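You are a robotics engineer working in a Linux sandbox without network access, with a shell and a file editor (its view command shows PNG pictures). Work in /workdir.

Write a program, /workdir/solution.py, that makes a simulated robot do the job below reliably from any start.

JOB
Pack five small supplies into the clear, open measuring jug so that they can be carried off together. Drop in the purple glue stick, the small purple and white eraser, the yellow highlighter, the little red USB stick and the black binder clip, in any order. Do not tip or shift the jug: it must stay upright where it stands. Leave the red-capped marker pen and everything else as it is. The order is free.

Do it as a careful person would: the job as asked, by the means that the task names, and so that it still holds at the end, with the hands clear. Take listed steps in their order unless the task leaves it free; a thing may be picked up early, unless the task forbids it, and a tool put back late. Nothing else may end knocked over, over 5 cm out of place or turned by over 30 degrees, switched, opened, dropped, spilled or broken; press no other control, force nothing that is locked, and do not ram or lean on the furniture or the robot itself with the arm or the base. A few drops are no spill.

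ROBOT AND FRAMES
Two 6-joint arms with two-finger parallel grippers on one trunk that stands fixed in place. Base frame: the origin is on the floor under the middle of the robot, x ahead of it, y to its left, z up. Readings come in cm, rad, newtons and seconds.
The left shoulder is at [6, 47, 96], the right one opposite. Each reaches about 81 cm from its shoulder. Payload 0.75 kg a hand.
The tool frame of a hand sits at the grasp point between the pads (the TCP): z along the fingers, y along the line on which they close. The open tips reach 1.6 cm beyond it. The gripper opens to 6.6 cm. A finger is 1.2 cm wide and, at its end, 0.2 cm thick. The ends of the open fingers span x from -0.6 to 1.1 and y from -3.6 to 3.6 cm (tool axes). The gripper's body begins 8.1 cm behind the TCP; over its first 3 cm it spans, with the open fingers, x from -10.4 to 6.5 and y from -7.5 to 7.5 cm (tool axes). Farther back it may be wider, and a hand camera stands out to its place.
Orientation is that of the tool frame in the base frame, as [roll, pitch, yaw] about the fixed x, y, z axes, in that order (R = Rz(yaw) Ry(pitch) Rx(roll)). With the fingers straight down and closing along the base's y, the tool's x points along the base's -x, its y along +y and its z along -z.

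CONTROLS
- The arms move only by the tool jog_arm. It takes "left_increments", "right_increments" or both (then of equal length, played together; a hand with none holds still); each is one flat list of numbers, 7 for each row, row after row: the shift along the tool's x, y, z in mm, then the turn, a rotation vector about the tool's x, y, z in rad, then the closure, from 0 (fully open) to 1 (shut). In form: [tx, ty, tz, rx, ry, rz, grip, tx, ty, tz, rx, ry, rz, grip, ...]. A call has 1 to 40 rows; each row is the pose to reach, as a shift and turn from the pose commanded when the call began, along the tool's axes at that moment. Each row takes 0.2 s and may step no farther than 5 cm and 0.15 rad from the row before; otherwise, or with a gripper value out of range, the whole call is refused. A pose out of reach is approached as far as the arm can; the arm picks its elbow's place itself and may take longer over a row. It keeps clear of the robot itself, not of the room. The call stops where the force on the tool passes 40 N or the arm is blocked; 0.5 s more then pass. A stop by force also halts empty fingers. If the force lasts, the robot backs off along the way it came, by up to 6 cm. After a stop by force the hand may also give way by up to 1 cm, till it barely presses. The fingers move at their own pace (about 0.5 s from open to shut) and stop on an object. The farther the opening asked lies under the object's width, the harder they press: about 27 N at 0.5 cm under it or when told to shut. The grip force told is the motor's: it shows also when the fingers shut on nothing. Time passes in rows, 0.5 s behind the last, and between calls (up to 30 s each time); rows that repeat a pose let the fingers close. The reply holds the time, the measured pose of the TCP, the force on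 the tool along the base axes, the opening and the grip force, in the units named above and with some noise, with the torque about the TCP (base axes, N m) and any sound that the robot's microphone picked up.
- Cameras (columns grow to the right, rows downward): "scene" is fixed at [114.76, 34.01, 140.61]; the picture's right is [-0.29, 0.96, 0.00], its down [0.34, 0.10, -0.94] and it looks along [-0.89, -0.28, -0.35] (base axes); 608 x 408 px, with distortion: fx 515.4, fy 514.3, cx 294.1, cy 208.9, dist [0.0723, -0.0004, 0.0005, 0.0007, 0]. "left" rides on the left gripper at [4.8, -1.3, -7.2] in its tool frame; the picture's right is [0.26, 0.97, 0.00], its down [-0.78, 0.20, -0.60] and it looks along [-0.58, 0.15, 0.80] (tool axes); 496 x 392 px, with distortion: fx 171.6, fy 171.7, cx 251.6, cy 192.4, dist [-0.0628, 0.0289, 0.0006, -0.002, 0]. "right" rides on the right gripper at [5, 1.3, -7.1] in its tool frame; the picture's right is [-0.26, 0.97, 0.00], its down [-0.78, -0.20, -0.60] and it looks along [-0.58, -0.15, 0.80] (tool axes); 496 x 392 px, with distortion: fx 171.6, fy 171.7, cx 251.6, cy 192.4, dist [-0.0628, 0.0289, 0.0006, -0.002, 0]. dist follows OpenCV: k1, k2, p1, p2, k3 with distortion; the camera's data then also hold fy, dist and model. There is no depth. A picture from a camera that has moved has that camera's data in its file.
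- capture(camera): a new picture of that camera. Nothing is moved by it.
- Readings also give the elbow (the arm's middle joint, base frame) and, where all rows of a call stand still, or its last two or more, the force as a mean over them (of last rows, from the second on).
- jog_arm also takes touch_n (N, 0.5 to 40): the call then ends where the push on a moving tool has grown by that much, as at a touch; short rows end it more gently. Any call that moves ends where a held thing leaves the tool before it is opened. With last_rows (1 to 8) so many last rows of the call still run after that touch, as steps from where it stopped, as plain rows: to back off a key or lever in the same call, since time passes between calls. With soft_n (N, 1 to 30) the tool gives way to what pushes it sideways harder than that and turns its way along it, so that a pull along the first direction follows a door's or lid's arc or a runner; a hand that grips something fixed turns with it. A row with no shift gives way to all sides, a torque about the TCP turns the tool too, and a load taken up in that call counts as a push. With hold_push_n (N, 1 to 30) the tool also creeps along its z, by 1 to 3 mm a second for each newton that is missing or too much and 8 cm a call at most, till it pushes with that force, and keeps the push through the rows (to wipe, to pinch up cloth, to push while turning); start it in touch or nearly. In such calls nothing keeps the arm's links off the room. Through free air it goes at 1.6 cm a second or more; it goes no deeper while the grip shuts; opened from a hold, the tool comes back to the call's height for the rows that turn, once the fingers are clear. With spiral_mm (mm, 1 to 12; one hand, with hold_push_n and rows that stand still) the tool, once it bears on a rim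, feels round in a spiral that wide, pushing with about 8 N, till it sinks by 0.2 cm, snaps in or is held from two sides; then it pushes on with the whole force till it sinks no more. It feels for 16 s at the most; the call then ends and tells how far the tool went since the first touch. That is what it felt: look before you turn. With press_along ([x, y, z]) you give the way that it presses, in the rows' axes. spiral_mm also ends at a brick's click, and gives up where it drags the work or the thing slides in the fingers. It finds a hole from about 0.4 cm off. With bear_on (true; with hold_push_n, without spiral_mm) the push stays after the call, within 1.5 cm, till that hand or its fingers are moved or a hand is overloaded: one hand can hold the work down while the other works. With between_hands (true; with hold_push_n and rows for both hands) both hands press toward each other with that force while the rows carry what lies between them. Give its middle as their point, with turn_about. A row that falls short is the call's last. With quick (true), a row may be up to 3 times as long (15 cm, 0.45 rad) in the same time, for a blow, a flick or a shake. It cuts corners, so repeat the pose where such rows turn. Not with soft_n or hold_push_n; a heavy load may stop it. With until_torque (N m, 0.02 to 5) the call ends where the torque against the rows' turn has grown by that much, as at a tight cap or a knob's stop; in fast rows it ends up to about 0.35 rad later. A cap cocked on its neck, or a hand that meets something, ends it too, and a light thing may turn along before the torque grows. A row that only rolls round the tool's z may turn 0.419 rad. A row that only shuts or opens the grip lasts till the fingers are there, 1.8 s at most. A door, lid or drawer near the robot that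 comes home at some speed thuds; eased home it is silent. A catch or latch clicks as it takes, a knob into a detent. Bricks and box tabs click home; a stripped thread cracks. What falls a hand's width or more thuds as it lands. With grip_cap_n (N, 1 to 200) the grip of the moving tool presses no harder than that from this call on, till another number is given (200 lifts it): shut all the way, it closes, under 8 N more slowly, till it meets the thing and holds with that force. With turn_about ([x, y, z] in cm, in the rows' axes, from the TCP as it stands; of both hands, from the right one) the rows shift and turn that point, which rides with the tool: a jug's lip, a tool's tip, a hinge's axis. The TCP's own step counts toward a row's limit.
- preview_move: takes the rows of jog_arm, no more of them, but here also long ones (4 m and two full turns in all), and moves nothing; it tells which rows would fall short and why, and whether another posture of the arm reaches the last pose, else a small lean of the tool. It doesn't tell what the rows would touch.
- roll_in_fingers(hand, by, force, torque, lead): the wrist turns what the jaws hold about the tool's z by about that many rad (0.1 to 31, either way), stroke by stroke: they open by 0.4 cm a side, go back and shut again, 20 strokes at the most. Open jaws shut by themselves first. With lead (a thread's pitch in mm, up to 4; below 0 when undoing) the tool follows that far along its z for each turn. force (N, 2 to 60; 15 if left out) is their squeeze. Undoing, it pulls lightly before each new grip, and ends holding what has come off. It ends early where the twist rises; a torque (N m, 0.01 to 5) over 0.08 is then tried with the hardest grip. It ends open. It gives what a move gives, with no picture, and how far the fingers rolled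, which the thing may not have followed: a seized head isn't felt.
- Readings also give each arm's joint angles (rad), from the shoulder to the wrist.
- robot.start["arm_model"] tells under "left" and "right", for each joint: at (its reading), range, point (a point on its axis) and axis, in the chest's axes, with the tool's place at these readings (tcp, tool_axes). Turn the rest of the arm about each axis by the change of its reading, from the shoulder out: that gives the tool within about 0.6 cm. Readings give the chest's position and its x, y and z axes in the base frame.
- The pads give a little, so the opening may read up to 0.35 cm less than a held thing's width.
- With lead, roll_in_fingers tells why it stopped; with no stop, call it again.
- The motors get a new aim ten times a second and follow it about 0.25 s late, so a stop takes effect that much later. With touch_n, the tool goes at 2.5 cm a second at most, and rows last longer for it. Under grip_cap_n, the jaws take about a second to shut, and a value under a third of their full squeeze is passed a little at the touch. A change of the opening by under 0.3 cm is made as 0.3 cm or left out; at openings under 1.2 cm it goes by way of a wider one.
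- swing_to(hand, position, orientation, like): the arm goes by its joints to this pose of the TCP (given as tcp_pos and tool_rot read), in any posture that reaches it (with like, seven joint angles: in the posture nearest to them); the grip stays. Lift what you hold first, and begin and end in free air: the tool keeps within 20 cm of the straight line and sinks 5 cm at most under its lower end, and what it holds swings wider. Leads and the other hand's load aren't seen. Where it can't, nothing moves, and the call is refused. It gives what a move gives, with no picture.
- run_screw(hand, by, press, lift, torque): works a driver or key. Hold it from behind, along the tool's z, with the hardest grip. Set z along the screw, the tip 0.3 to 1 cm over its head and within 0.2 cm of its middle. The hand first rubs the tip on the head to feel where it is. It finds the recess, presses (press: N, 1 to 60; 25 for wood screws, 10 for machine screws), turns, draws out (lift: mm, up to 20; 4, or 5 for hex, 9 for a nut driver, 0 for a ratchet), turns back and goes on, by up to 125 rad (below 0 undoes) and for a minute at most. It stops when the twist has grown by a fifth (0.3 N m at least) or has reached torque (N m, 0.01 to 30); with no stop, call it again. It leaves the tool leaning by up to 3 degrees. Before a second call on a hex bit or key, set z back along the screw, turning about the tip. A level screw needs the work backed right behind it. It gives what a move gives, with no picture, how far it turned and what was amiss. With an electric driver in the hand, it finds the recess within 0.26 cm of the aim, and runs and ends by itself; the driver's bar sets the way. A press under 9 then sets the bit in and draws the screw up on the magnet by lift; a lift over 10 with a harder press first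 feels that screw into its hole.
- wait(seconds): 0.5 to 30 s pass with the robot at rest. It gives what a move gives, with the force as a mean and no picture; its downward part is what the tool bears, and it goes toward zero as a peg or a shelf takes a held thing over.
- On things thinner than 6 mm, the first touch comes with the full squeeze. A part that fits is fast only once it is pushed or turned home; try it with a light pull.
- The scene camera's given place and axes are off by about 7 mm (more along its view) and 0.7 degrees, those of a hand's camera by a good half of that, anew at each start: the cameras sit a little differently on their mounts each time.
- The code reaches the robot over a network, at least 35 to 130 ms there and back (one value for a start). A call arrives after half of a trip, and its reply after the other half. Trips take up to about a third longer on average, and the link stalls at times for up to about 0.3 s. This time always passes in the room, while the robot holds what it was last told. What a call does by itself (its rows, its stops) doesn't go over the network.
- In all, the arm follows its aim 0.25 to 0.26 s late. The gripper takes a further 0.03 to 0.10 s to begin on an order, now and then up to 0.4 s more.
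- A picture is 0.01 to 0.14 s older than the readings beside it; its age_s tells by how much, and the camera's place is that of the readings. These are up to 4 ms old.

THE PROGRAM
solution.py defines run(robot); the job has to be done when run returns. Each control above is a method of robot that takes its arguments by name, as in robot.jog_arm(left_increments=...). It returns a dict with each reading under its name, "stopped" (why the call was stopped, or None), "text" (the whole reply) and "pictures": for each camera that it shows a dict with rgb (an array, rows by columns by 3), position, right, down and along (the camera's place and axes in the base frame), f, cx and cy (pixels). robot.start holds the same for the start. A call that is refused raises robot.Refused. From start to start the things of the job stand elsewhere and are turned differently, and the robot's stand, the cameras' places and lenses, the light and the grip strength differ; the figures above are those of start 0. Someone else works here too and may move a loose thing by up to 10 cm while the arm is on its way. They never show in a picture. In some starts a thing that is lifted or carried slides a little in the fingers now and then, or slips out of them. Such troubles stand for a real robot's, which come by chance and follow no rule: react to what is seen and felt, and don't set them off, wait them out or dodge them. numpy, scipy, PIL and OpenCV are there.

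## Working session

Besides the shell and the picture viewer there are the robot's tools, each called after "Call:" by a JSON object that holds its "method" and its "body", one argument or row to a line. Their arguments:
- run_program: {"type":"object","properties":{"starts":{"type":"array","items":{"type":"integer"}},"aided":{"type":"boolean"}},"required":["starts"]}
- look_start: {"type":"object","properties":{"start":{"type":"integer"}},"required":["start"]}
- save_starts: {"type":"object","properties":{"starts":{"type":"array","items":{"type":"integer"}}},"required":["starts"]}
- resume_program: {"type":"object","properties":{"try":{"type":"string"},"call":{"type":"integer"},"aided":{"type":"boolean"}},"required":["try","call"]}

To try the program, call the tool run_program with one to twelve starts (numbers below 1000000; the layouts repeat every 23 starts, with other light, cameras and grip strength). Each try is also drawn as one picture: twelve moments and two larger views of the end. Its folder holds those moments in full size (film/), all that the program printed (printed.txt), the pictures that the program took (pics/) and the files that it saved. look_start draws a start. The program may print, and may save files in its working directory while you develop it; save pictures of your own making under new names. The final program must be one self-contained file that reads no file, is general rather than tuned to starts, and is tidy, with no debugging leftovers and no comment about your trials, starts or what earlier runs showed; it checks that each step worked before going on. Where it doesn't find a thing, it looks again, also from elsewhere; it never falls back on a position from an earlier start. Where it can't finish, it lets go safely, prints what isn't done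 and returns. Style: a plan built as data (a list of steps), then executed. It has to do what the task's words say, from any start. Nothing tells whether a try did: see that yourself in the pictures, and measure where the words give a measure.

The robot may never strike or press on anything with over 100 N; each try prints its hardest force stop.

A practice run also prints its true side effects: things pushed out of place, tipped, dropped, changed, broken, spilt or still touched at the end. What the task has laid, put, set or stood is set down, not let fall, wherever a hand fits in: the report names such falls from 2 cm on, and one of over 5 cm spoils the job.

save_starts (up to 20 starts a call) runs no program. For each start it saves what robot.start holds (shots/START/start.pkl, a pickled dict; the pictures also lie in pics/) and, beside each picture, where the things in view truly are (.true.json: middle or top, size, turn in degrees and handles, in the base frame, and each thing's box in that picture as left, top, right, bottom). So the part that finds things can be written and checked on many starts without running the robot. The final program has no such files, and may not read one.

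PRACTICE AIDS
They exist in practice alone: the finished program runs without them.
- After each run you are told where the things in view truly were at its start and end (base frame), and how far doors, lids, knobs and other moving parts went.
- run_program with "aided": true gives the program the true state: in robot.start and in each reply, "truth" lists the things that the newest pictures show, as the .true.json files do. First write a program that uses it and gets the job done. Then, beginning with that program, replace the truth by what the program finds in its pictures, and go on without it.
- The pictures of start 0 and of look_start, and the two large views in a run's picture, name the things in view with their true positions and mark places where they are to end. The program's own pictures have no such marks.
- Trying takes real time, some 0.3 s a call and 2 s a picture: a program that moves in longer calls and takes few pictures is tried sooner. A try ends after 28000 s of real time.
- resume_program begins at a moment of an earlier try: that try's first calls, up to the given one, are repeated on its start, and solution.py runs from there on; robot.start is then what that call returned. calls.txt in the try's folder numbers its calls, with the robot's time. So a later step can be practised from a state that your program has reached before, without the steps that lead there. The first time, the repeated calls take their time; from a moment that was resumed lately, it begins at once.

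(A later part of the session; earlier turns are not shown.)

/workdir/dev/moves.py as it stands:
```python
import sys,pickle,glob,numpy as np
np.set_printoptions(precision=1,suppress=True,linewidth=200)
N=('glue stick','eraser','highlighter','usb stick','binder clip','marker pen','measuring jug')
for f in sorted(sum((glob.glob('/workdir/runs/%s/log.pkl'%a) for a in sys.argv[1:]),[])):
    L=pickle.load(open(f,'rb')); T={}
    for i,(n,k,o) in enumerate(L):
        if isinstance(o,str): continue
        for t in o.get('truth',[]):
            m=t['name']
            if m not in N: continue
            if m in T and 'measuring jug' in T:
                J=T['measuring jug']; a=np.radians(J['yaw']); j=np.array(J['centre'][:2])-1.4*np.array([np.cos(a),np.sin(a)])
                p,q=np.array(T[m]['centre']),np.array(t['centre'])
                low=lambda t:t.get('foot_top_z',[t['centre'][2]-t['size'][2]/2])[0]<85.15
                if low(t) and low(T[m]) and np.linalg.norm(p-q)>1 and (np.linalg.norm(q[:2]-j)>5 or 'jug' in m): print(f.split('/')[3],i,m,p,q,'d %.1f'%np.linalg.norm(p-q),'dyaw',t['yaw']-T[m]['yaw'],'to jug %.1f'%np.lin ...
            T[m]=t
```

```bash
cd /workdir/dev; cat src/c_plan.py; cat recorder.py build.py calls.py pics.py
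```

```text
# ---------------------------------------------------------------- planning moves

# The back of the bench, which the hands keep out of: opposite corners, from the bench's near left corner.
EQUIPMENT = [
    ((27.0, -83.5, 0.0), (34.0, -78.5, 70.0)),
    ((31.5, -160.0, 0.0), (70.0, -78.5, 70.0)),
    ((27.5, -78.5, 0.0), (70.0, -38.0, 2.0)),
]
TRAVEL_ROOM = 2.5
# How far the hands keep from obstacles: as a rule, and for things that prove hard to get at.
MARGINS = [1.0, 0.8, 0.6, 0.45, 0.3, 0.15]
HOVER = 16.0

Grasp = namedtuple("Grasp", "arm thing pose opening")


class World:
    """What is known of the bench and of the things on it."""

    def __init__(self):
        self.bench = None
        self.jug = None
        self.handles = []
        self.things = {}
        self.packed = []
        self.margin = MARGINS[0]

    def boxes(self):
        """The obstacles but for the jug's wall: name, origin, yaw, two corners and an extra margin."""
        yield "table", self.bench, 0.0, (-50, -200, -20), (100, 50, 0), 0.0
        for low, high in EQUIPMENT:
            yield "equipment", self.bench, 0.0, low, high, self.margin
        for angle in self.handles:
            yield "handle", self.jug, angle, (5.7, -1.1, 2.0), (10.1, 1.1, 13.2), self.margin
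            yield "spout", self.jug, angle, (-7.3, -1.5, 11.5), (-5.7, 1.5, JUG_HEIGHT), self.margin
        for name, thing in self.things.items():
            yield name, thing.xy, thing.yaw, *whole_box(thing.form), 0.8 * self.margin * (thing.form.shape == "upright")

    def room(self, poses, shape, ignore=()):
        """At each pose, how far the points of the shape keep from all obstacles and their margins."""
        points = carried(poses, shape)
        height = points[..., 2] - TABLE_Z
        off_wall = np.linalg.norm(points[..., :2] - self.jug, axis=-1) - jug_radius(np.minimum(height, JUG_HEIGHT))
        least = np.hypot(off_wall + 0.1, np.maximum(height - JUG_HEIGHT, 0)).min(axis=-1) - self.margin
        for name, origin, yaw, low, high, margin in self.boxes():
            if name not in ignore:
                local = (points - on_table(origin)) @ turn(yaw * UP)
                gap = np.maximum(np.maximum(low - local, local - high), 0)
                least = np.minimum(least, np.sqrt(np.einsum("...k,...k", gap, gap).min(axis=-1)) - margin)
        return least - 0.1


def plan_route(world, arm, goal):
    """The roomiest of a few ways to the goal: straight, over the top, or by the free strip of the bench."""
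    shape = arm.shape

    def legs(pose):
        rise = TABLE_Z + JUG_HEIGHT + 4.5 - carried(pose, shape)[:, 2].min()
        high = shifted(pose, max(rise, 0) * UP)
        return [], [high], [high, shifted(high, [world.bench[0] + 10 - high[0], 0, 1.5])]

    start, options = arm.pose, []
    for first, last in itertools.product(legs(start), legs(goal)):
        path = arm.within_reach(paced([start, *first, *last[::-1], goal], 2.0))
        room = np.minimum(world.room(path, shape), arm.slack(path)[1] + TRAVEL_ROOM)
        risk = np.sum(np.maximum(TRAVEL_ROOM - room, 0) ** 3)
        if len(arm.load):
            risk += 0.01 * np.sum(np.maximum(world.bench[0] + 7 - path[:, 0], 0) ** 2)
        if room.min() > min(0.3, room[0] - 0.1):
            options.append((risk + 0.02 * len(path), path))
        if risk < 0.1:
            break
    if not options:
        raise Setback(f"the {arm.side} hand has no free way")
    return min(options, key=lambda option: option[0])[1]


def plan_retreat(world, arm):
    """The way into free air: straight up or, where that is tighter, back along the fingers."""
    distances = np.arange(1.0, 20)
    poses = np.tile(arm.pose, (len(distances), 1))
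    options = []
    for path in (arm.within_reach(shifted(poses, distances[:, None] * UP)), arm.within_reach(poses, distances)):
        room = world.room(path, arm.shape, ("table",))
        free = (room > TRAVEL_ROOM) & (distances >= 6)
        count = free.argmax() + 1 if free.any() else len(path)
        options.append((np.sum(np.maximum(1.5 - room[:count], 0) ** 2), path[:count]))
    return min(options, key=lambda option: option[0])[1]


def plan_drop(world, arm, load, width):
    """The pose at which to let go of a load, low in the jug's mouth and end first, and how awkward it is."""
    deepest = min(3.0 + 6.0 * len(world.packed), JUG_HEIGHT - 2.5)
    swing, lean, height = combinations(np.radians([0, -15, 15]), np.radians(np.arange(15, 66, 5)),
                                       np.arange(deepest, JUG_HEIGHT + 1)).T
    poses = leaning(np.zeros((len(lean), 3)), arm.bearing(world.jug) + swing, lean)
    points = carried(poses, load)
    middle, bottom = points.mean(axis=1), points[..., 2].min(axis=1)
    low = points[..., 2:] < bottom[:, None, None] + 1.8
    poses[:, :2] = world.jug - (0.65 * middle + 0.35 * (points * low).sum(axis=1) / low.sum(axis=1))[:, :2]
    poses[:, 2] = TABLE_Z + height - bottom
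    breadth = np.linalg.norm((points - middle[:, None])[..., :2], axis=-1).max(axis=1)
    above = shifted(poses, (JUG_HEIGHT + 1 - height)[:, None] * UP)
    usable = np.flatnonzero((arm.slack(poses)[1] > 0) & (arm.slack(above)[1] > -1) & (breadth < 5.6))
    if len(usable):
        room = world.room(poses[usable], np.vstack([gripper_points(width + 1.4), load]))
        cost = (0.12 * height + 0.7 * np.abs(swing) + 0.5 * lean + 0.6 * np.maximum(breadth - 3.3, 0) ** 2)[usable]
        cost = np.where(room > 0.2, cost + 2 * np.maximum(1.1 - room, 0), np.inf)
        if np.isfinite(cost.min()):
            return poses[usable[cost.argmin()]], cost.min()
    return None, np.inf


def load_of(thing, pose):
    """The thing's box in the frame of a tool that has closed on it at this pose, which turns it square."""
    rotation, tip = orientation(pose), carried(pose, TIP[None])
    skew = wrap(np.arctan2(-rotation[0, 1], rotation[1, 1]) - thing.yaw, np.pi)
    box = from_thing(thing, box_edges(*whole_box(thing.form)))
    pivot = on_table(thing.xy) if thing.form.shape == "upright" else tip
    load = ((box - pivot) @ turn(skew * UP).T + pivot - pose[:3]) @ rotation
    return load - [0, load[:, 1].mean(), 0]


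def approach(grasp, distances):
    return grasp.arm.within_reach(np.tile(grasp.pose, (len(distances), 1)), np.array(distances, dtype=float))


def possible_grasps(arm, thing):
    """The grasps of a thing that are in the arm's reach, each with how awkward it is."""
    form = thing.form
    if form.shape == "upright":
        yaws, skews, rolls = range(0, 360, 15), [0], [0]
        pitches, best_pitch = range(-20, 71, 10), 0.5
    else:
        yaws, skews, rolls = [0, 180], range(-36, 37, 12), range(-21, 22, 7)
        pitches, best_pitch = range(-40, 41, 10), -0.3 if form.length + form.tail > 8 else 0.0
    *angles, grip, play = combinations(yaws, skews, rolls, pitches, form.grips, [2.8, 1.5]).T
    yaw, skew, roll, pitch = np.radians(angles)
    opening = np.minimum(form.width + play + 2 * np.abs(skew), OPEN_WIDTH)
    rotation = Rotation.from_euler("xyz", np.column_stack([roll, -pitch, thing.yaw + yaw + skew])).as_matrix()
    rotation = rotation @ FINGERS_DOWN
    target = from_thing(thing, np.outer(grip, [1, 0, 0]) + colour_level(form) * UP)
    tip_height = opening / 2 * np.abs(np.sin(roll)) + 0.5 * np.abs(np.sin(pitch))
    beyond = 1.8 if form.shape == "upright" else ((form.height / 2 - tip_height) / -rotation[:, 2, 2])[:, None]
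    poses = arm.unwound(as_pose(target + beyond * rotation[..., 2] - rotation @ TIP, rotation))
    slack, wrist_roll = arm.slack(poses)[1], np.abs(poses[:, 5] - arm.bearing(poses))
    cost = (1.3 * np.abs(pitch - best_pitch) + 5 * np.abs(roll) + 4 * np.abs(skew) + 0.8 * (play < 2)
            + 0.6 * np.abs(grip - form.grips[0]) / (form.length + form.tail) + 0.1 * wrist_roll
            + 0.2 * np.maximum(1 - slack, 0) + 0.01 * np.linalg.norm(target - arm.shoulder, axis=1))
    holds = tip_height + form.width / 2 * np.abs(np.sin(roll)) < form.ledge
    return [(cost[k], Grasp(arm, thing, poses[k], opening[k])) for k in np.flatnonzero(holds & (slack > 0))]


def plan_grasp(world, arms, thing, failed):
    """The easiest grasp that has room and from which the thing can go into the jug, unlike those that failed."""
    def repeats(grasp):
        return sum(old.arm is grasp.arm and np.linalg.norm((old.pose - grasp.pose) * [1, 1, 1, 5, 5, 5]) < 2.5
                   for old in failed)

    options = [(cost + 1.5 * repeats(grasp), grasp) for arm in arms for cost, grasp in possible_grasps(arm, thing)]
    best, least, give_up, ignore = None, np.inf, np.inf, ("table", thing.form.name)
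    for cost, grasp in sorted(options, key=lambda option: option[0]):
        if cost > give_up:
            break
        shape = gripper_points(grasp.opening)
        room = world.room(grasp.pose, shape, ignore)
        if room < 0.1 or cost + 1.5 * max(1.5 - room, 0) ** 2 > give_up:
            continue
        path = approach(grasp, np.linspace(0, HOVER, 9))
        room = world.room(path, shape, ignore).min()
        if room < 0.1 or grasp.arm.slack(path)[1].min() < -0.5:
            continue
        cost += 1.5 * max(1.5 - room, 0) ** 2
        drop_cost = plan_drop(world, grasp.arm, load_of(thing, grasp.pose), thing.form.width)[1]
        if cost + drop_cost < least:
            best, least, give_up = grasp, cost + drop_cost, cost + max(drop_cost - 2.0, 0.3)
    return best


def viewpoints(world, arm, xy, lean, beyond):
    """Poses with room from which the fingers point beyond a place; with a load, beside it and over the bench."""
    found, aside = [], 7.0 * arm.outward if len(arm.load) else 0.0
    for yaw in arm.bearing(xy) - arm.outward * np.radians([0, 20, 40, -25, 70]):
        aim = leaning(on_table(xy) + beyond * heading(yaw) + aside * heading(yaw + np.pi / 2), yaw, lean)
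        poses = arm.within_reach(np.tile(aim, (8, 1)), np.linspace(24, 38, 8))
        found.extend(poses[(world.room(poses, arm.shape) > TRAVEL_ROOM) & (arm.slack(poses)[1] > -0.1)][:1])
    return sorted(found, key=lambda pose: max(world.bench[0] + 6 - pose[0], 0) if len(arm.load) else 0)




# dev only
import pickle as _pk, time as _tm, traceback as _tb
np.set_printoptions(precision=2, suppress=True, linewidth=200)
_LOG = []; _T = {}
_N = [0, 0.0]
_print = print
def log(*a):
    _LOG.append('%3d %5.1f ' % tuple(_N) + ' '.join('%.2f' % x if isinstance(x, float) else str(x) for x in a))
def print(*a):
    log('PRINT', *a); _print(str(a[0])[:110], *a[1:])
_identify = identify
def identify(*a):
    f = _identify(*a)
    log('    saw', ' '.join('%s%d(%.1f,%.1f)%.2f' % (n[:3], FORMS.index(t.form), *t.xy, q) for n, (t, q) in f.items()))
    return f
class _Rec:
    def __init__(s, r): s.r = r; s.start = r.start; s.Refused = r.Refused; s.calls = [('start', {}, r.start)]
    def __getattr__(s, n):
        def f(**k):
            try: o = getattr(s.r, n)(**k)
            except s.Refused as e:
                s.calls.append((n, k, str(e))); raise
            s.calls.append((n, k, o)); _N[0] = len(s.calls) - 1; _N[1] = o.get('time_s', _N[1])
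            if o.get('stopped') and 'touch_n' not in k: log('STOP', o['stopped'])
            ex = [l for l in o.get('text', '').split('\n') if l and not l.startswith(('left', 'right', 'time', 'chest', 'stop'))]
            if ex and n != 'capture': log('TEXT', ex)
            for t in o.get('truth', []):
                if t['name'] not in ('glue stick','measuring jug','eraser','highlighter','usb stick','binder clip','marker pen'): continue
                p = np.array([*t['centre'], t.get('yaw', 0) / 10, t.get('tilt', 0) / 10]); m = t['name']
                if m not in _T or np.abs(p - _T[m]).max() > 0.09:
                    if 'pen ' not in m and 'blank' not in m: log('      truth', m, p * [1, 1, 1, 10, 10])
                    _T[m] = p
            return o
        return f
_run = run
def run(robot):
    r = _Rec(robot); t = _tm.process_time()
    try: _run(r)
    except Exception: _print(_tb.format_exc()[-700:]); log(_tb.format_exc())
    finally:
        _print('calls', _N, 'cpu %.0f' % (_tm.process_time() - t))
        open('log.txt', 'w').write('\n'.join(_LOG) + '\n'); _pk.dump(r.calls, open('log.pkl', 'wb'))
import glob,sys,re
s=''.join(open(f).read() for f in sorted(glob.glob('/workdir/dev/src/*.py')))
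if 'final' in sys.argv: s=re.sub(r'^ *log\(.*\n','',s,flags=re.M)
else: s+=open('/workdir/dev/recorder.py').read()
for f in sys.argv[1:]:
    if f.endswith('.py'): s+=open(f).read()
compile(s,'solution.py','exec'); open('/workdir/solution.py','w').write(s); print(len(s.split('\n')),'lines')
import sys,pickle,glob,numpy as np
np.set_printoptions(precision=2,suppress=True,linewidth=200)
L=pickle.load(open(glob.glob('/workdir/runs/%s/log.pkl'%sys.argv[1])[0],'rb'))
for i in range(int(sys.argv[2]),min(len(L),int(sys.argv[3])+1)):
    n,k,o=L[i]
    if n!='jog_arm' or isinstance(o,str): print(i,n,o if isinstance(o,str) else k); continue
    h='left' if 'left_increments' in k else 'right'; r=np.reshape(k[h+'_increments'],(-1,7))
    print(i,'%.1f'%o['time_s'],h[0],len(r),np.array(o[h+'_tcp_pos']),np.degrees(o[h+'_tool_rot']).round(),'F',np.round(o[h+'_ft_force']),'w',o[h+'_grip_width'],np.array(o[h+'_joint angles'])[[0,1,3,4,5,6]],(o['stopped'] or '')[:60])
from lib import *
import sys,glob
ims=[]
for arg in sys.argv[1:]:
    run,sel=arg.split(':'); L=pickle.load(open(glob.glob('/workdir/runs/%s/log.pkl'%run)[0],'rb'))
    for part in sel.split(','):
        a,b=(part.split('-')*2)[:2]
        for i in range(int(a),min(int(b)+1,len(L))):
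            if L[i][0]=='capture':
                im=cv2.resize(np.array(list(L[i][2]['pictures'].values())[0]['rgb']),(496,392)); cv2.putText(im,'%s %d'%(run,i),(4,380),0,.7,(255,255,0),2); ims.append(im)
n=3 if len(ims)<=9 else 4 if len(ims)<=16 else 5
g=grid(ims,min(n,len(ims))); f=min(1,1500/g.shape[1]); save('z',cv2.resize(g,None,fx=f,fy=f,interpolation=cv2.INTER_AREA))
```

```bash
cd /workdir/runs; for s in 27 28; do echo "== $s"; grep -n -E "STOP|PRINT|TEXT" 011_start$s/log.txt | cut -c1-220; done; ls 011_start27
```

```text
== 27
80: 88 138.2 STOP stopped in row 5 (left hand): the held thing left the tool; the commanded pose is now the measured one
82: 88 138.2 PRINT lift: stopped in row 5 (left hand): the held thing left the tool; the commanded pose is now the measured one
90:104 162.3 STOP stopped in row 1 (left hand): the force on the tool passed its limit at 40 N (the readings are from after the stop); the commanded pose is now the measured one
159:213 304.9 PRINT All five supplies are in the jug.
== 28
28: 41  63.1 STOP stopped in row 5 (right hand): the held thing left the tool; the commanded pose is now the measured one
30: 41  63.1 PRINT lift: stopped in row 5 (right hand): the held thing left the tool; the commanded pose is now the measured one
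54: 71 111.6 TEXT ['heard: thud']
138:145 220.8 PRINT hover: the binder clip lies otherwise than it did
144:156 238.6 PRINT close_in: the binder clip is not where it was
152:171 263.6 STOP stopped in row 1 (right hand): the force on the tool passed its limit at 40 N (the readings are from after the stop); the commanded pose is now the measured one
155:171 263.6 PRINT grip: the fingers did not get the binder clip
184:257 380.9 PRINT All five supplies are in the jug.
calls.txt
film
film.png
log.pkl
log.txt
pics
printed.txt
solution.py
```

```bash
cd /workdir/runs; for s in 5 23 24 25 26 29 30 31 32 33; do echo "== $s"; grep -n -E "STOP|PRINT" 011_start$s/log.txt | cut -c1-160; done; grep -h "in jug" 011*/log.txt | awk '{print $5,$6,$7}' | sort | awk '{k=$1; v[k]=v[k]" "$NF} END{for(k in v) print k, v[k]}'
```

```text
== 5
124:123 179.0 PRINT hover: the binder clip lies otherwise than it did
149:203 284.0 PRINT All five supplies are in the jug.
== 23
29: 38  56.4 PRINT grip: the fingers did not get the highlighter
107:119 179.9 PRINT hover: the hand has no room at the USB stick
160:195 287.8 PRINT All five supplies are in the jug.
== 24
27: 39  54.8 PRINT grip: the fingers did not get the highlighter
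157:216 299.6 PRINT All five supplies are in the jug.
== 25
143:175 250.2 PRINT All five supplies are in the jug.
== 26
154:211 297.3 PRINT All five supplies are in the jug.
== 29
151:179 264.8 PRINT All five supplies are in the jug.
== 30
99:101 157.0 PRINT hover: the hand has no room at the USB stick
151:179 272.1 PRINT All five supplies are in the jug.
== 31
27: 41  63.0 STOP stopped in row 5 (right hand): the held thing left the tool; the commanded pose is now the measured one
29: 41  63.0 PRINT lift: stopped in row 5 (right hand): the held thing left the tool; the commanded pose is now the measured one
36: 52  81.8 PRINT close_in: the highlighter is not where it was
172:198 304.5 PRINT All five supplies are in the jug.
== 32
25: 36  53.2 PRINT close_in: the highlighter is not where it was
127:138 210.9 PRINT hover: the binder clip does not show well from here
154:193 287.6 PRINT All five supplies are in the jug.
== 33
146:176 257.1 PRINT All five supplies are in the jug.
eraser  367 435 441 499 522 528 574 580 590 750 846 879
USB  163 165 19 22 235 320 347 377 420 458 69 76
highlighter  1278 1307 1348 1356 1373 1373 1377 1381 1396 1398 1403 1484
binder  0 0 1 127 156 166 201 4 414 425 5 781
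glue  345 378 396 428 455 500 530 532 539 542 568 754
```

```bash
cd /workdir/dev; sed -n 68,98p ../runs/011_start27/log.txt | cut -c1-200; python calls.py 011_start27 82 108
```

```text
 77 118.5 jug [41.09 -0.5 ] [0.52] [41.09 -0.5 ] [0.52]
 77 118.5   fused [41.29 -0.4 ]
 77 118.5   in jug glue stick 378
 77 118.5     saw era2(45.2,11.7)0.30 bin7(40.7,-23.2)0.10
 77 118.5     saw 
 77 118.5 eraser left [44.79 14.47 86.62] [-9.9  -1.38 97.95] 5.00 1.00
 81 127.3     saw era2(44.8,11.7)0.91 mar6(48.6,28.4)0.11
 81 127.3   aim [44.78 11.7 ] [-0.4   0.04] -0.20
 83 129.7     saw era2(44.7,11.7)0.94 mar6(48.5,28.5)0.15
 83 129.7   aim [44.74 11.67] [-0.03 -0.03] -1.39
 85 133.7   touch -0.07 [8.9, -4.1, 14.6] False
 87 135.9   grip [-0.07 -0.21 -0.05] [-0.24 -0.01 -0.33] 2.11 10.30
 88 138.2 STOP stopped in row 5 (left hand): the held thing left the tool; the commanded pose is now the measured one
 88 138.2       truth eraser [43.4 12.7 85.6 97.   0. ]
 88 138.2 PRINT lift: stopped in row 5 (left hand): the held thing left the tool; the commanded pose is now the measured one
 94 149.1     saw mar6(49.2,27.8)0.72 era2(44.3,12.3)0.76
 94 149.1 eraser left [44.16 13.49 86.76] [-29.85  -2.97 -84.33] 5.00 1.00
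 97 153.3     saw era2(43.8,11.4)0.27 mar6(63.6,-9.2)0.12
 97 153.3   aim [43.77 11.39] [-0.51 -0.92] 0.64
100 156.8     saw era2(43.9,11.1)0.31
100 156.8   aim [43.85 11.12] [ 0.08 -0.28] -2.66
103 161.5   touch 0.06 [-8.9, 9.0, 8.8] False
104 162.3 STOP stopped in row 1 (left hand): the force on the tool passed its limit at 40 N (the readings are from after the stop); the commanded pose is now the measured one
104 162.3       truth eraser [43.7 12.5 85.6 94.   0. ]
104 162.3   grip [-0.01 -0.17  0.05] [-0.27 -0.07  0.  ] 2.46 0.20
105 164.0       truth eraser [43.3 12.6 90.  93.   2. ]
106 164.9       truth eraser [43.5 12.3 91.8 94.   0. ]
107 168.0       truth eraser [ 42.    8.6 107.8 126.    4. ]
108 168.0 jug [41.29 -0.6 ] [0.51] [41.29 -0.6 ] [0.51]
108 168.0   fused [40.99 -0.5 ]
109 169.8       truth eraser [ 40.1  -1.1 103.4 127.    1. ]
82 129.7 l 8 [44.59 15.64 92.34] [179.  -6. -84.] F [ 3. -1.  6.] w 4.94 [0.65 0.49 1.32 0.08 1.27 2.31] 
83 capture {'camera': 'left'}
84 131.5 l 5 [44.33 14.88 88.88] [179.  -6. -86.] F [ 3. -1.  5.] w 4.94 [0.66 0.54 1.36 0.09 1.18 2.27] 
85 133.7 l 8 [44.39 14.32 86.4 ] [179.  -6. -86.] F [ 9. -4. 15.] w 4.99 [0.67 0.58 1.38 0.1  1.12 2.26] 
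86 134.5 l 1 [44.38 14.32 86.39] [179.  -6. -86.] F [ 3. -1.  7.] w 4.98 [0.67 0.58 1.38 0.1  1.12 2.26] 
87 135.9 l 3 [44.31 14.28 86.42] [179.  -6. -86.] F [ 9. -6. 10.] w 2.11 [0.67 0.58 1.38 0.1  1.12 2.26] 
88 138.2 l 5 [43.95 14.5  91.02] [177.  -4. -86.] F [ 0.  0. -0.] w 0.0 [0.67 0.55 1.28 0.09 1.3  2.29] stopped in row 5 (left hand): the held thing left the tool; 
89 139.8 l 3 [43.92 14.47 91.03] [177.  -4. -86.] F [-5.  4. -2.] w 4.96 [0.67 0.55 1.28 0.09 1.3  2.29] 
90 141.4 l 5 [43.93 14.4  95.51] [176.  -3. -86.] F [-1.  0. -8.] w 4.96 [0.67 0.54 1.14 0.09 1.48 2.31] 
91 146.0 l 20 [ 41.88  15.34 106.01] [180.   4. 166.] F [ 0.  1. -9.] w 4.96 [ 0.73  0.4   1.02 -0.03  1.67  0.49] 
92 147.7 l 5 [ 41.53  15.55 108.84] [177.   4. 138.] F [ 8. -5. -3.] w 4.96 [ 0.74  0.38  0.95 -0.05  1.74 -0.  ] 
93 149.1 l 3 [ 41.54  15.55 109.05] [177.   5. 137.] F [ 7. -4. -1.] w 6.56 [ 0.74  0.38  0.95 -0.05  1.73 -0.01] 
94 capture {'camera': 'left'}
95 151.9 l 9 [ 43.21  21.15 100.38] [-178.   27.   93.] F [17. -8.  2.] w 6.56 [ 0.42  0.19  1.58  0.46  1.21 -1.23] 
96 153.3 l 3 [ 43.2   21.18 100.41] [-178.   27.   93.] F [16. -8.  1.] w 4.96 [ 0.42  0.19  1.59  0.47  1.2  -1.24] 
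97 capture {'camera': 'left'}
98 155.8 l 8 [43.08 15.43 92.58] [180.  27.  93.] F [-3.  4.  4.] w 4.96 [ 0.55  0.34  1.64  0.48  0.94 -1.22] 
99 156.8 l 2 [43.01 15.01 91.19] [-179.   27.   93.] F [ 2. -1.  5.] w 4.96 [ 0.55  0.37  1.65  0.51  0.93 -1.25] 
100 capture {'camera': 'left'}
101 158.5 l 4 [43.   13.81 88.04] [-177.   26.   91.] F [-12.   9.   2.] w 4.96 [ 0.57  0.46  1.61  0.52  0.92 -1.28] 
102 159.3 l 1 [43.28 13.37 88.36] [-178.   27.   90.] F [-12.   9.   0.] w 4.96 [ 0.58  0.46  1.6   0.52  0.91 -1.29] 
103 161.5 l 8 [43.54 12.34 86.36] [-178.   27.   90.] F [-9.  9.  9.] w 5.01 [ 0.59  0.51  1.58  0.54  0.87 -1.3 ] 
104 162.3 l 3 [43.35 12.04 86.35] [-178.   27.   90.] F [-1. -0.  0.] w 2.46 [ 0.6   0.52  1.58  0.54  0.86 -1.3 ] stopped in row 1 (left hand): the force on the tool passed i
105 164.0 l 5 [43.31 12.29 90.71] [-177.   25.   91.] F [-0.  0. -9.] w 2.1 [ 0.6   0.46  1.51  0.47  1.01 -1.19] 
106 164.9 l 2 [43.41 12.04 92.4 ] [-179.   26.   91.] F [ 5. -4. -7.] w 2.1 [ 0.6   0.42  1.51  0.46  1.   -1.17] 
107 168.0 l 12 [ 43.08   8.74 108.43] [177.  22. 124.] F [-15.  16. -11.] w 2.1 [ 0.8   0.36  1.05  0.01  1.35 -0.17] 
108 capture {'camera': 'left'}
```

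```bash
cd /workdir/dev; sed -n 130,175p ../runs/011_start28/log.txt | cut -c1-200; python calls.py 011_start28 164 174
```

```text
141 210.3 jug [42.07  2.  ] [0.48] [42.07  2.  ] [0.48]
141 210.3   fused [42.27  1.7 ]
141 210.3   in jug USB stick 458
141 210.3     saw 
141 210.3     saw 
141 210.3 binder clip right [ 53.5  -24.16  86.87] [  19.59  -23.68 -152.31] 6.00 1.00
145 220.8     saw bin7(53.7,-23.6)0.68 mar6(63.0,-3.1)0.09
145 220.8   aim [ 53.65 -23.57] [-0.29  0.19] -32.99
145 220.8 PRINT hover: the binder clip lies otherwise than it did
150 231.3     saw bin7(53.6,-23.9)0.64
150 231.3 binder clip right [ 53.49 -24.05  87.12] [  7.73 -29.74   2.65] 6.00 1.00
153 235.1     saw bin7(53.7,-24.0)0.54
153 235.1   aim [ 53.65 -23.98] [ 0.02 -0.09] -10.38
156 238.6     saw 
156 238.6 PRINT close_in: the binder clip is not where it was
162 247.8     saw bin7(53.6,-23.9)0.69
162 247.8 binder clip right [ 53.12 -23.91  86.39] [  0.48 -40.   180.69] 6.00 1.00
166 256.3     saw bin7(53.5,-24.3)0.69
166 256.3   aim [ 53.46 -24.28] [-0.14 -0.37] -8.38
168 258.9     saw bin7(53.7,-24.4)0.72
168 258.9   aim [ 53.68 -24.4 ] [ 0.22 -0.12] 5.54
170 262.7   touch 0.14 [-14.9, -6.3, 10.5] False
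171 263.6 STOP stopped in row 1 (right hand): the force on the tool passed its limit at 40 N (the readings are from after the stop); the commanded pose is now the measured one
171 263.6       truth binder clip [ 52.3 -23.2  85.8  87.    0. ]
171 263.6   grip [ 0.23 -0.01  0.13] [ 0.02 -0.99  0.65] 4.10 1.70
171 263.6 PRINT grip: the fingers did not get the binder clip
177 274.9     saw bin7(53.6,-23.6)0.78
177 274.9 binder clip right [ 53.12 -23.62  86.39] [  0.99 -39.99 181.42] 6.00 1.00
182 284.5     saw bin7(53.5,-24.0)0.70
182 284.5   aim [ 53.45 -23.95] [-0.14 -0.34] -6.68
185 287.8     saw bin7(53.7,-24.1)0.51
185 287.8   aim [ 53.73 -24.08] [ 0.28 -0.13] 5.73
187 291.6   touch 0.16 [-10.0, -5.1, 7.7] False
188 292.8   touch 0.13 [-14.5, -4.7, 14.7] False
190 294.9       truth binder clip [ 52.3 -23.3  85.9  89.    0. ]
190 294.9   grip [ 0.38 -0.2   0.11] [-0.28 -0.48 -0.13] 3.12 9.40
191 296.5       truth binder clip [ 48.6 -23.4  88.4  89.    2. ]
192 297.5       truth binder clip [ 48.4 -23.4  90.3  89.    1. ]
193 302.2       truth binder clip [ 45.1  -8.2 106.8 -22.   65. ]
194 303.6       truth binder clip [ 45.1  -5.7 107.6 -37.   65. ]
195 303.6 jug [42.27  1.3 ] [0.51] [42.27  1.3 ] [0.51]
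195 303.6   fused [42.57  1.6 ]
196 305.2       truth binder clip [ 42.5   2.2 105.3 -37.   71. ]
197 306.0       truth binder clip [ 42.6   2.5 105.1 -37.   72. ]
198 306.8       truth binder clip [ 42.5   2.4 104.4 -37.   71. ]
199 308.0       truth binder clip [ 42.5   2.4 101.7 -37.   70. ]
164 254.9 r 8 [ 43.1  -25.1   98.92] [-173.  -37.   -9.] F [0. 0. 7.] w 6.59 [ 0.71 -0.03  1.98 -0.6   0.74 -1.96] 
165 256.3 r 3 [ 43.08 -25.03  98.84] [-174.  -37.   -8.] F [-2. -3.  2.] w 6.0 [ 0.71 -0.02  1.99 -0.6   0.74 -1.96] 
166 capture {'camera': 'right'}
167 258.9 r 9 [ 49.17 -24.85  89.39] [-177.  -35.  -15.] F [-10.  -7.   3.] w 6.0 [ 0.65  0.33  1.84 -0.76  0.68 -1.7 ] 
168 capture {'camera': 'right'}
169 260.6 r 4 [ 51.68 -25.41  87.83] [-175.  -37.  -12.] F [-12.  -6.   4.] w 6.0 [ 0.59  0.37  1.84 -0.81  0.54 -1.74] 
170 262.7 r 8 [ 53.38 -25.36  85.86] [-175.  -37.  -12.] F [-15.  -6.  10.] w 6.02 [ 0.57  0.45  1.8  -0.87  0.5  -1.7 ] 
171 263.6 r 3 [ 53.57 -25.6   85.85] [-176.  -38.  -11.] F [0. 2. 2.] w 4.1 [ 0.56  0.45  1.8  -0.89  0.5  -1.7 ] stopped in row 1 (right hand): the force on the tool passed 
172 265.0 r 3 [ 53.49 -25.34  85.88] [-176.  -37.  -11.] F [-1.  0. -2.] w 5.97 [ 0.57  0.45  1.79 -0.86  0.5  -1.72] 
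173 266.6 r 5 [ 49.78 -25.48  89.4 ] [-176.  -36.  -11.] F [12.  7. -7.] w 6.0 [ 0.61  0.3   1.89 -0.78  0.57 -1.77] 
174 271.3 r 20 [ 46.45 -27.22 109.79] [-167.   15. -112.] F [-2. -0. -8.] w 6.0 [ 0.45  0.08  1.38  0.    1.33 -0.71] 
```

```bash
cd /workdir/dev; sed -n 18,36p ../runs/011_start23/log.txt | cut -c1-170; echo; sed -n 17,30p ../runs/011_start24/log.txt | cut -c1-170; echo; sed -n 102,116p ../runs/011_start23/log.txt | cut -c1-170; echo; sed -n 95,106p ../runs/011_start30/log.txt | cut -c1-170; python drops.py '011*' | tail -3; python moves.py '011*'
```

```text
 29  39.7     saw 
 29  39.7 highlighter right [ 47.25 -24.83  86.51] [-19.5  -22.8  139.46] 4.40 1.00
 32  47.5     saw bin7(38.7,-33.2)0.78 hig4(48.9,-26.4)0.80 USB5(32.2,-14.0)0.37
 32  47.5   aim [ 48.89 -26.39] [-0.26  0.07] 0.02
 33  49.9       truth highlighter [ 49.9 -27.3  85.9 139.    0. ]
 34  49.9       truth highlighter [ 51.2 -29.7  85.9 140.    0. ]
 34  49.9     saw hig4(49.7,-27.9)0.49 USB5(32.0,-13.9)0.17 bin7(38.9,-33.2)0.11
 34  49.9   aim [ 49.74 -27.9 ] [ 0.85 -1.52] 0.37
 35  52.0       truth highlighter [ 52.9 -33.   85.9 141.    0. ]
 36  54.2   touch 0.07 [-7.0, 2.0, 16.7] False
 38  56.4   grip [-0.14 -0.1   0.06] [-0.27 -0.1  -0.1 ] 0.00 5.80
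 38  56.4 PRINT grip: the fingers did not get the highlighter
 45  68.0     saw hig4(52.5,-32.8)0.66 bin7(39.0,-33.6)0.21
 45  68.0 highlighter right [ 50.6  -31.2   86.51] [-18.98 -23.24 140.76] 4.40 1.00
 49  75.6     saw hig4(52.2,-32.6)0.80 USB5(32.2,-14.0)0.31 bin7(67.0,-34.1)0.10
 49  75.6   aim [ 52.22 -32.63] [-0.32  0.15] 0.04
 51  77.8     saw hig4(52.3,-32.7)0.76 bin7(59.8,-19.0)0.09
 51  77.8   aim [ 52.27 -32.65] [ 0.05 -0.02] 0.04
 53  81.6   touch 0.03 [-1.0, 5.5, 14.5] False

 29  38.8 bench [30.01 57.46] handles [282. 288.] ['glue stick', 'binder clip', 'eraser', 'marker pen', 'USB stick', 'highlighter']
 29  38.8     saw 
 29  38.8 highlighter right [ 47.14 -29.2   86.59] [-17.27 -10.08 120.26] 4.40 1.00
 33  46.6     saw hig4(48.3,-31.2)0.50 bin7(39.5,-21.4)0.20
 33  46.6   aim [ 48.27 -31.22] [-0.06  0.01] -1.34
 35  48.8     saw hig4(48.1,-31.3)0.79 bin7(39.6,-21.5)0.16
 35  48.8   aim [ 48.14 -31.31] [-0.13 -0.09] 0.26
 36  50.5       truth highlighter [ 39.7 -35.8  85.8 -68.   72. ]
 37  52.7   touch 0.03 [-1.9, 1.5, 13.8] False
 39  54.8   grip [-0.1  -0.05  0.03] [ 0.    0.03 -0.01] 0.00 7.20
 39  54.8 PRINT grip: the fingers did not get the highlighter
 45  65.8     saw bin7(39.5,-21.4)0.42 hig4(40.1,-36.3)0.44 USB5(33.9,-24.7)0.06
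 45  65.8 highlighter right [ 39.12 -34.14  86.59] [-18.34  -7.98 113.51] 4.40 1.00
 48  72.0     saw hig4(39.9,-36.5)0.79 bin7(39.4,-21.4)0.53 USB5(33.9,-25.0)0.19

114 170.4     saw USB5(32.7,-15.0)0.43
114 170.4     saw 
114 170.4 USB stick right [ 33.59 -16.13  86.6 ] [  0.    -0.   -51.56] 4.70 1.00
119 179.9     saw USB5(32.5,-14.1)0.58 bin7(38.8,-33.1)0.55
119 179.9   aim [ 32.52 -14.08] [-0.17  0.91] 12.10
119 179.9 PRINT hover: the hand has no room at the USB stick
123 187.0     saw bin7(38.8,-33.0)0.33 USB5(32.6,-13.9)0.59 mar6(64.0,-8.3)0.06
123 187.0 USB stick right [ 33.5  -14.7   86.71] [  6.59   7.52 138.78] 4.70 1.00
126 192.6     saw USB5(32.3,-13.7)0.37 bin7(57.7,-2.4)0.05
126 192.6   aim [ 32.33 -13.69] [-0.3   0.24] 0.92
128 195.1     saw USB5(32.3,-13.7)0.70
128 195.1   aim [ 32.33 -13.73] [ 0.01 -0.04] -1.08
130 199.1   touch 0.14 [6.8, 2.3, 22.0] False
132 201.3       truth usb stick [ 33.2 -14.5  85.5 -42.    0. ]
132 201.3   grip [-0.1   0.01  0.19] [ 0.09  0.23 -0.01] 1.67 -0.30

 97 147.6     saw 
 97 147.6 USB stick right [ 46.61 -25.11  86.6 ] [  0.    -0.   -54.66] 4.70 1.00
101 157.0     saw bin7(37.1,-26.8)0.71 USB5(46.5,-24.4)0.69
101 157.0   aim [ 46.53 -24.44] [-0.11  0.71] 10.18
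101 157.0 PRINT hover: the hand has no room at the USB stick
106 166.1     saw bin7(37.2,-26.6)0.29 USB5(46.6,-24.3)0.66
106 166.1 USB stick right [ 46.27 -24.25  86.98] [ 12.01   2.08 134.49] 4.70 1.00
110 173.7     saw bin7(37.2,-26.8)0.75 USB5(46.5,-24.3)0.37
110 173.7   aim [ 46.51 -24.34] [-0.1  -0.02] -1.53
112 176.2     saw USB5(46.5,-24.3)0.78 bin7(37.0,-26.9)0.06 mar6(63.4,-13.3)0.08
112 176.2   aim [ 46.46 -24.35] [-0.05 -0.01] 0.21
114 180.0   touch 0.03 [0.6, -1.9, 15.9] False
60 rms [0.3, 0.32, 0.34, 0.31, 0.55] mean [-0.21, -0.16, -0.11, -0.17, -0.21]
011_start23 34 highlighter [ 49.9 -27.3  85.9] [ 51.2 -29.7  85.9] d 2.7 dyaw 1.0 to jug 33.7
011_start23 35 highlighter [ 51.2 -29.7  85.9] [ 52.9 -33.   85.9] d 3.7 dyaw 1.0 to jug 37.4
011_start24 36 highlighter [ 47.8 -30.7  85.8] [ 39.7 -35.8  85.8] d 9.6 dyaw -7.0 to jug 36.9
011_start27 88 eraser [44.2 11.9 85.6] [43.4 12.7 85.6] d 1.1 dyaw 0.0 to jug 14.3
011_start28 60 highlighter [48.2 -9.4 85.8] [ 47.9 -10.7  85.8] d 1.3 dyaw -330.0 to jug 14.5
011_start31 52 highlighter [ 42.5 -23.8  85.8] [ 39.9 -23.2  85.8] d 2.7 dyaw -1.0 to jug 26.0
011_start31 53 highlighter [ 39.9 -23.2  85.8] [ 35.6 -22.3  85.8] d 4.4 dyaw -3.0 to jug 25.6
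011_start32 34 highlighter [ 48.8 -16.7  85.8] [ 46.1 -16.5  85.9] d 2.7 dyaw 1.0 to jug 16.0
011_start32 35 highlighter [ 46.1 -16.5  85.9] [ 39.8 -15.1  85.8] d 6.5 dyaw 4.0 to jug 14.7
```

```bash
cd /workdir/dev; python pics.py 011_start28:145,153,156,166,168,185
```

```text
(no output)
```

View /workdir/pics/z.png

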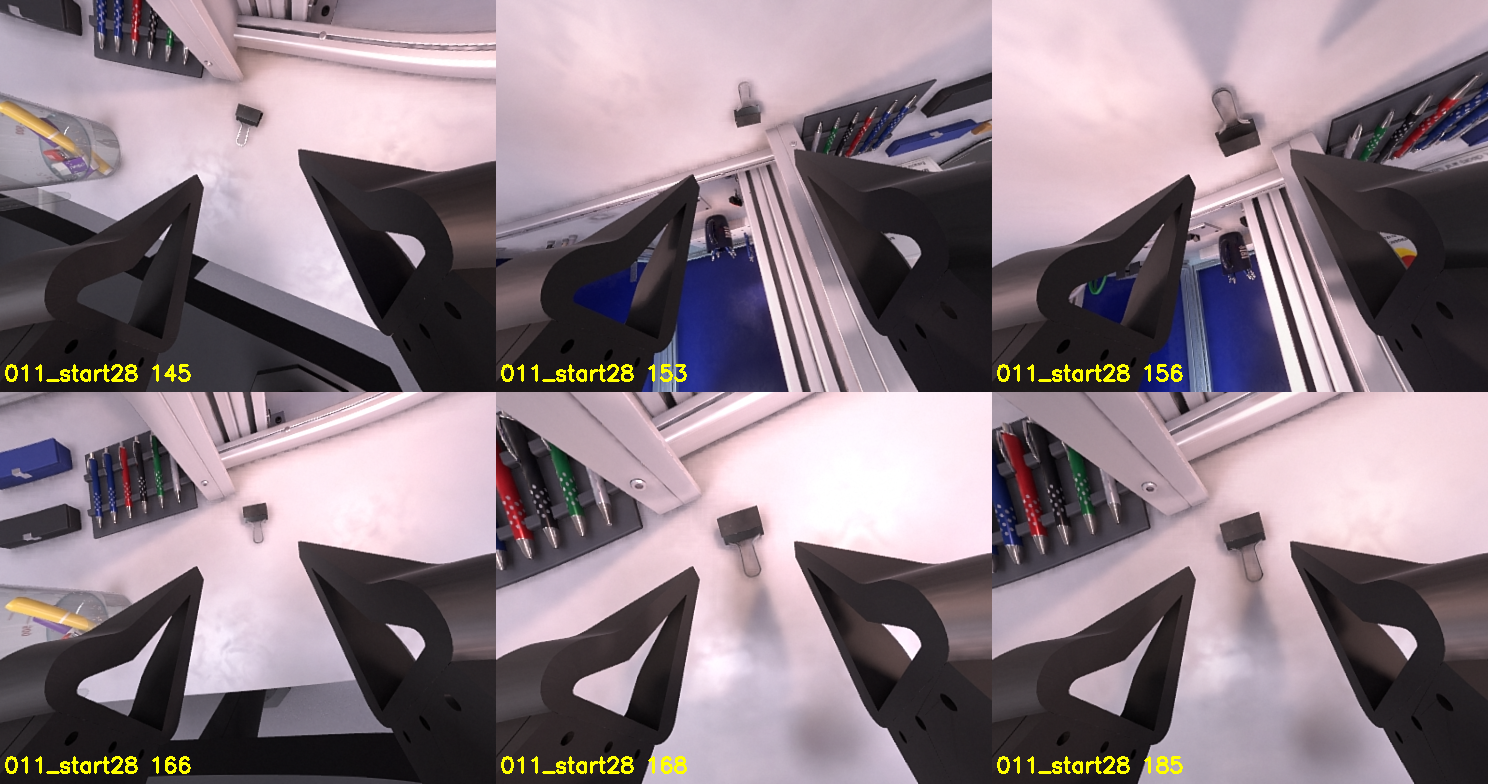

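```bash
cd /workdir/dev; cat replay.py off.py; cat aims.py; (time python replay.py '011*') 2>&1 | tail -4
```

```text
# replays the captures of runs with the present code: /tmp/rep/RUN.pkl = list of (call, side, view, truth, width, loaded)
import sys,pickle,glob,os,types,numpy as np
from off import S
os.makedirs('/tmp/rep',exist_ok=True)
def replay(run):
    L=pickle.load(open('/workdir/runs/%s/log.pkl'%run,'rb')); rb=types.SimpleNamespace(start=L[0][2])
    arms={h:S.Arm(rb,h) for h in('left','right')}; snaps={h:[] for h in arms}; out=[]; T={}
    for i,(n,k,o) in enumerate(L):
        if isinstance(o,str): continue
        T={**T,**{t['name']:t for t in o.get('truth',[])}}
        for h,arm in arms.items():
            if n=='jog_arm' and h+'_increments' in k: arm.reading=o
            if n=='capture' and k['camera']==h:
                s=arm.snapshot(o['pictures'][h]); v=s[0]; v.call=i; v.T=T; v.width=arm.width; v.loaded=arm.reading[h+'_gripper_force']>5; v.tool=s[1:3]; v.shown={t['name'] for t in o.get('truth',[])}
                if len(snaps[h])<5:
                    snaps[h].append(s)
                    if len(snaps[h])==5: arm.calibrate(snaps[h])
                else:
                    arm.note_edges(*s); arm.fit_offsets([arm.offsets]); arm.place_camera(*s[:3]); v.pose=arm.pose; v.mount=arm.mount
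                out.append(v)
    return out,arms
if __name__=='__main__':
    for f in sorted(sum((glob.glob('/workdir/runs/%s/log.pkl'%a) for a in sys.argv[1:]),[])):
        run=f.split('/')[3]; V,arms=replay(run)
        for v in V: a=arms[v.camera]; v.axes=a.skeleton(*v.tool)[2]; v.off=a.offsets
        pickle.dump(V,open('/tmp/rep/%s.pkl'%run,'wb'))
from lib import *
import glob,types,time
S=types.ModuleType('S'); import sys; sys.modules['S']=S
src=''.join(open(f).read() for f in sorted(glob.glob('/workdir/dev/src/*.py'))); open('/tmp/S.py','w').write(src)
exec(compile(src,'/tmp/S.py','exec'),S.__dict__)
def load(i,h,use=(0,1,2,3,4)):
    V,T,St=views(i,h); a=S.Arm(types.SimpleNamespace(start=St),h); sn=[]
    for p,s in V: a.reading=s; sn.append(a.snapshot(p))
    a.calibrate([sn[k] for k in use]); o1=a.offsets.copy()
    for k in range(len(sn)):
        if k not in use: a.note_edges(*sn[k])
    a.fit_offsets([a.offsets])
    return a,[a.place_camera(*s[:3]) for s in sn],T,sn,o1,St
if __name__=='__main__':
    mounts=pickle.load(open('mounts.pkl','rb')); rots=pickle.load(open('rots.pkl','rb')); D={}
    for i in range(12):
        for h in('left','right'):
            t=time.time(); a,V,T,sn,o1,St=load(i,h)
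            e=[np.degrees(Rot.from_matrix(a.misreading(s[1],s[2],7)).as_rotvec()-r['w']) for s,r in zip(sn,rots[i,h])]
            print(i,h,a.mount[0]-mounts[i,h][0]-[.25,0,0],np.degrees(a.offsets),'d %.2f'%np.degrees(abs(a.offsets-o1).max()),np.median(np.abs(e),0),'%.1f'%(time.time()-t))
            for v,s in zip(V,sn): v.tool=s[1:3]; v.sk=a.skeleton(*s[1:3]); v.off=a.offsets; v.sh=a.shoulder
            D[i,h]=V
        Lg=pickle.load(open(f'/workdir/runs/003_start{i}/log.pkl','rb'))
        D[i,'scene']=[S.scene_view(Lg[-1]['pictures']['scene'])]; D[i,'T']=T
    pickle.dump(D,open('/tmp/views.pkl','wb'))
# quality and error of the target in the aiming views, with the present code
import sys,pickle,glob,re,numpy as np
from off import S
from lib import *
from collections import defaultdict
np.set_printoptions(precision=2,suppress=True,linewidth=200)
R=defaultdict(list); ims=[]
for f in sorted(sum((glob.glob('/tmp/rep/%s.pkl'%a) for a in sys.argv[2:]),[])):
    V=pickle.load(open(f,'rb')); run=f[9:-4]; bench=S.find_bench(V[:10]); want={}; left=0
    for l in open('/workdir/runs/%s/log.txt'%run):
        m=re.match(r' *(\d+) +[\d.]+ (\w[\w ]*) (left|right) \[',l)
        if m: name,left=m[2],2
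        if 'PRINT' in l: left=0
        if ' saw ' in l and left: want[int(l.split()[0])]=name,left; left-=1
    for v in V:
        if v.call not in want: continue
        name,k=want[v.call]; t=v.T['measuring jug']; j=(t['centre']-1.4*S.heading(np.radians(t['yaw'])))[:2]; t=v.T[name.lower()]
        ss=[s for s in S.sightings(v,[f for f in S.FORMS if f.name==name],bench,j) if np.linalg.norm(s.thing.xy-t['centre'][:2])<4.5]
        q,e,dy=0,[np.nan]*2,np.nan
        if ss:
            s=max(ss,key=lambda s:s.quality); q=s.quality; th=s.thing; lo,hi=S.whole_box(th.form); c=S.from_thing(th,(lo+hi)/2)
            e=((c-t['centre'])@S.turn(th.yaw*S.UP))[:2]; dy=0 if th.form.shape=='upright' else np.degrees(S.wrap(th.yaw-np.radians(t['yaw'])+np.pi/2*(name=='binder clip'),np.pi))
        R[name,k].append([q,*e,dy])
        if q<float(sys.argv[1]) or np.hypot(*e)>1.3 or abs(dy)>7:
            print(run,v.call,name,k,'%.2f'%q,np.array(e),'%.0f'%dy,S.FORMS.index(th.form) if ss else '')
            p=v.project(np.array(t['centre'])); im=cv2.resize(cv2.getRectSubPix(np.where(v.free[...,None]>0,v.rgb,v.rgb//2+np.uint8([0,60,0])),(150,150),tuple(map(float,p))),(300,300)); cv2.putText(im,'%s %d %.2f'%(run,v.call,q),(3,290),0,.55,(255,255,0),2); ims.append(im)
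for k,a in sorted(R.items()): a=np.array(a); print(k,len(a),'q',np.percentile(a[:,0],[0,10,50]),'mean',np.nanmean(a[:,1:],0),'sd',np.nanstd(a[:,1:],0))
if ims: save('z',grid(ims[:20],5))

real	0m22.533s
user	0m23.431s
sys	0m1.231s
```

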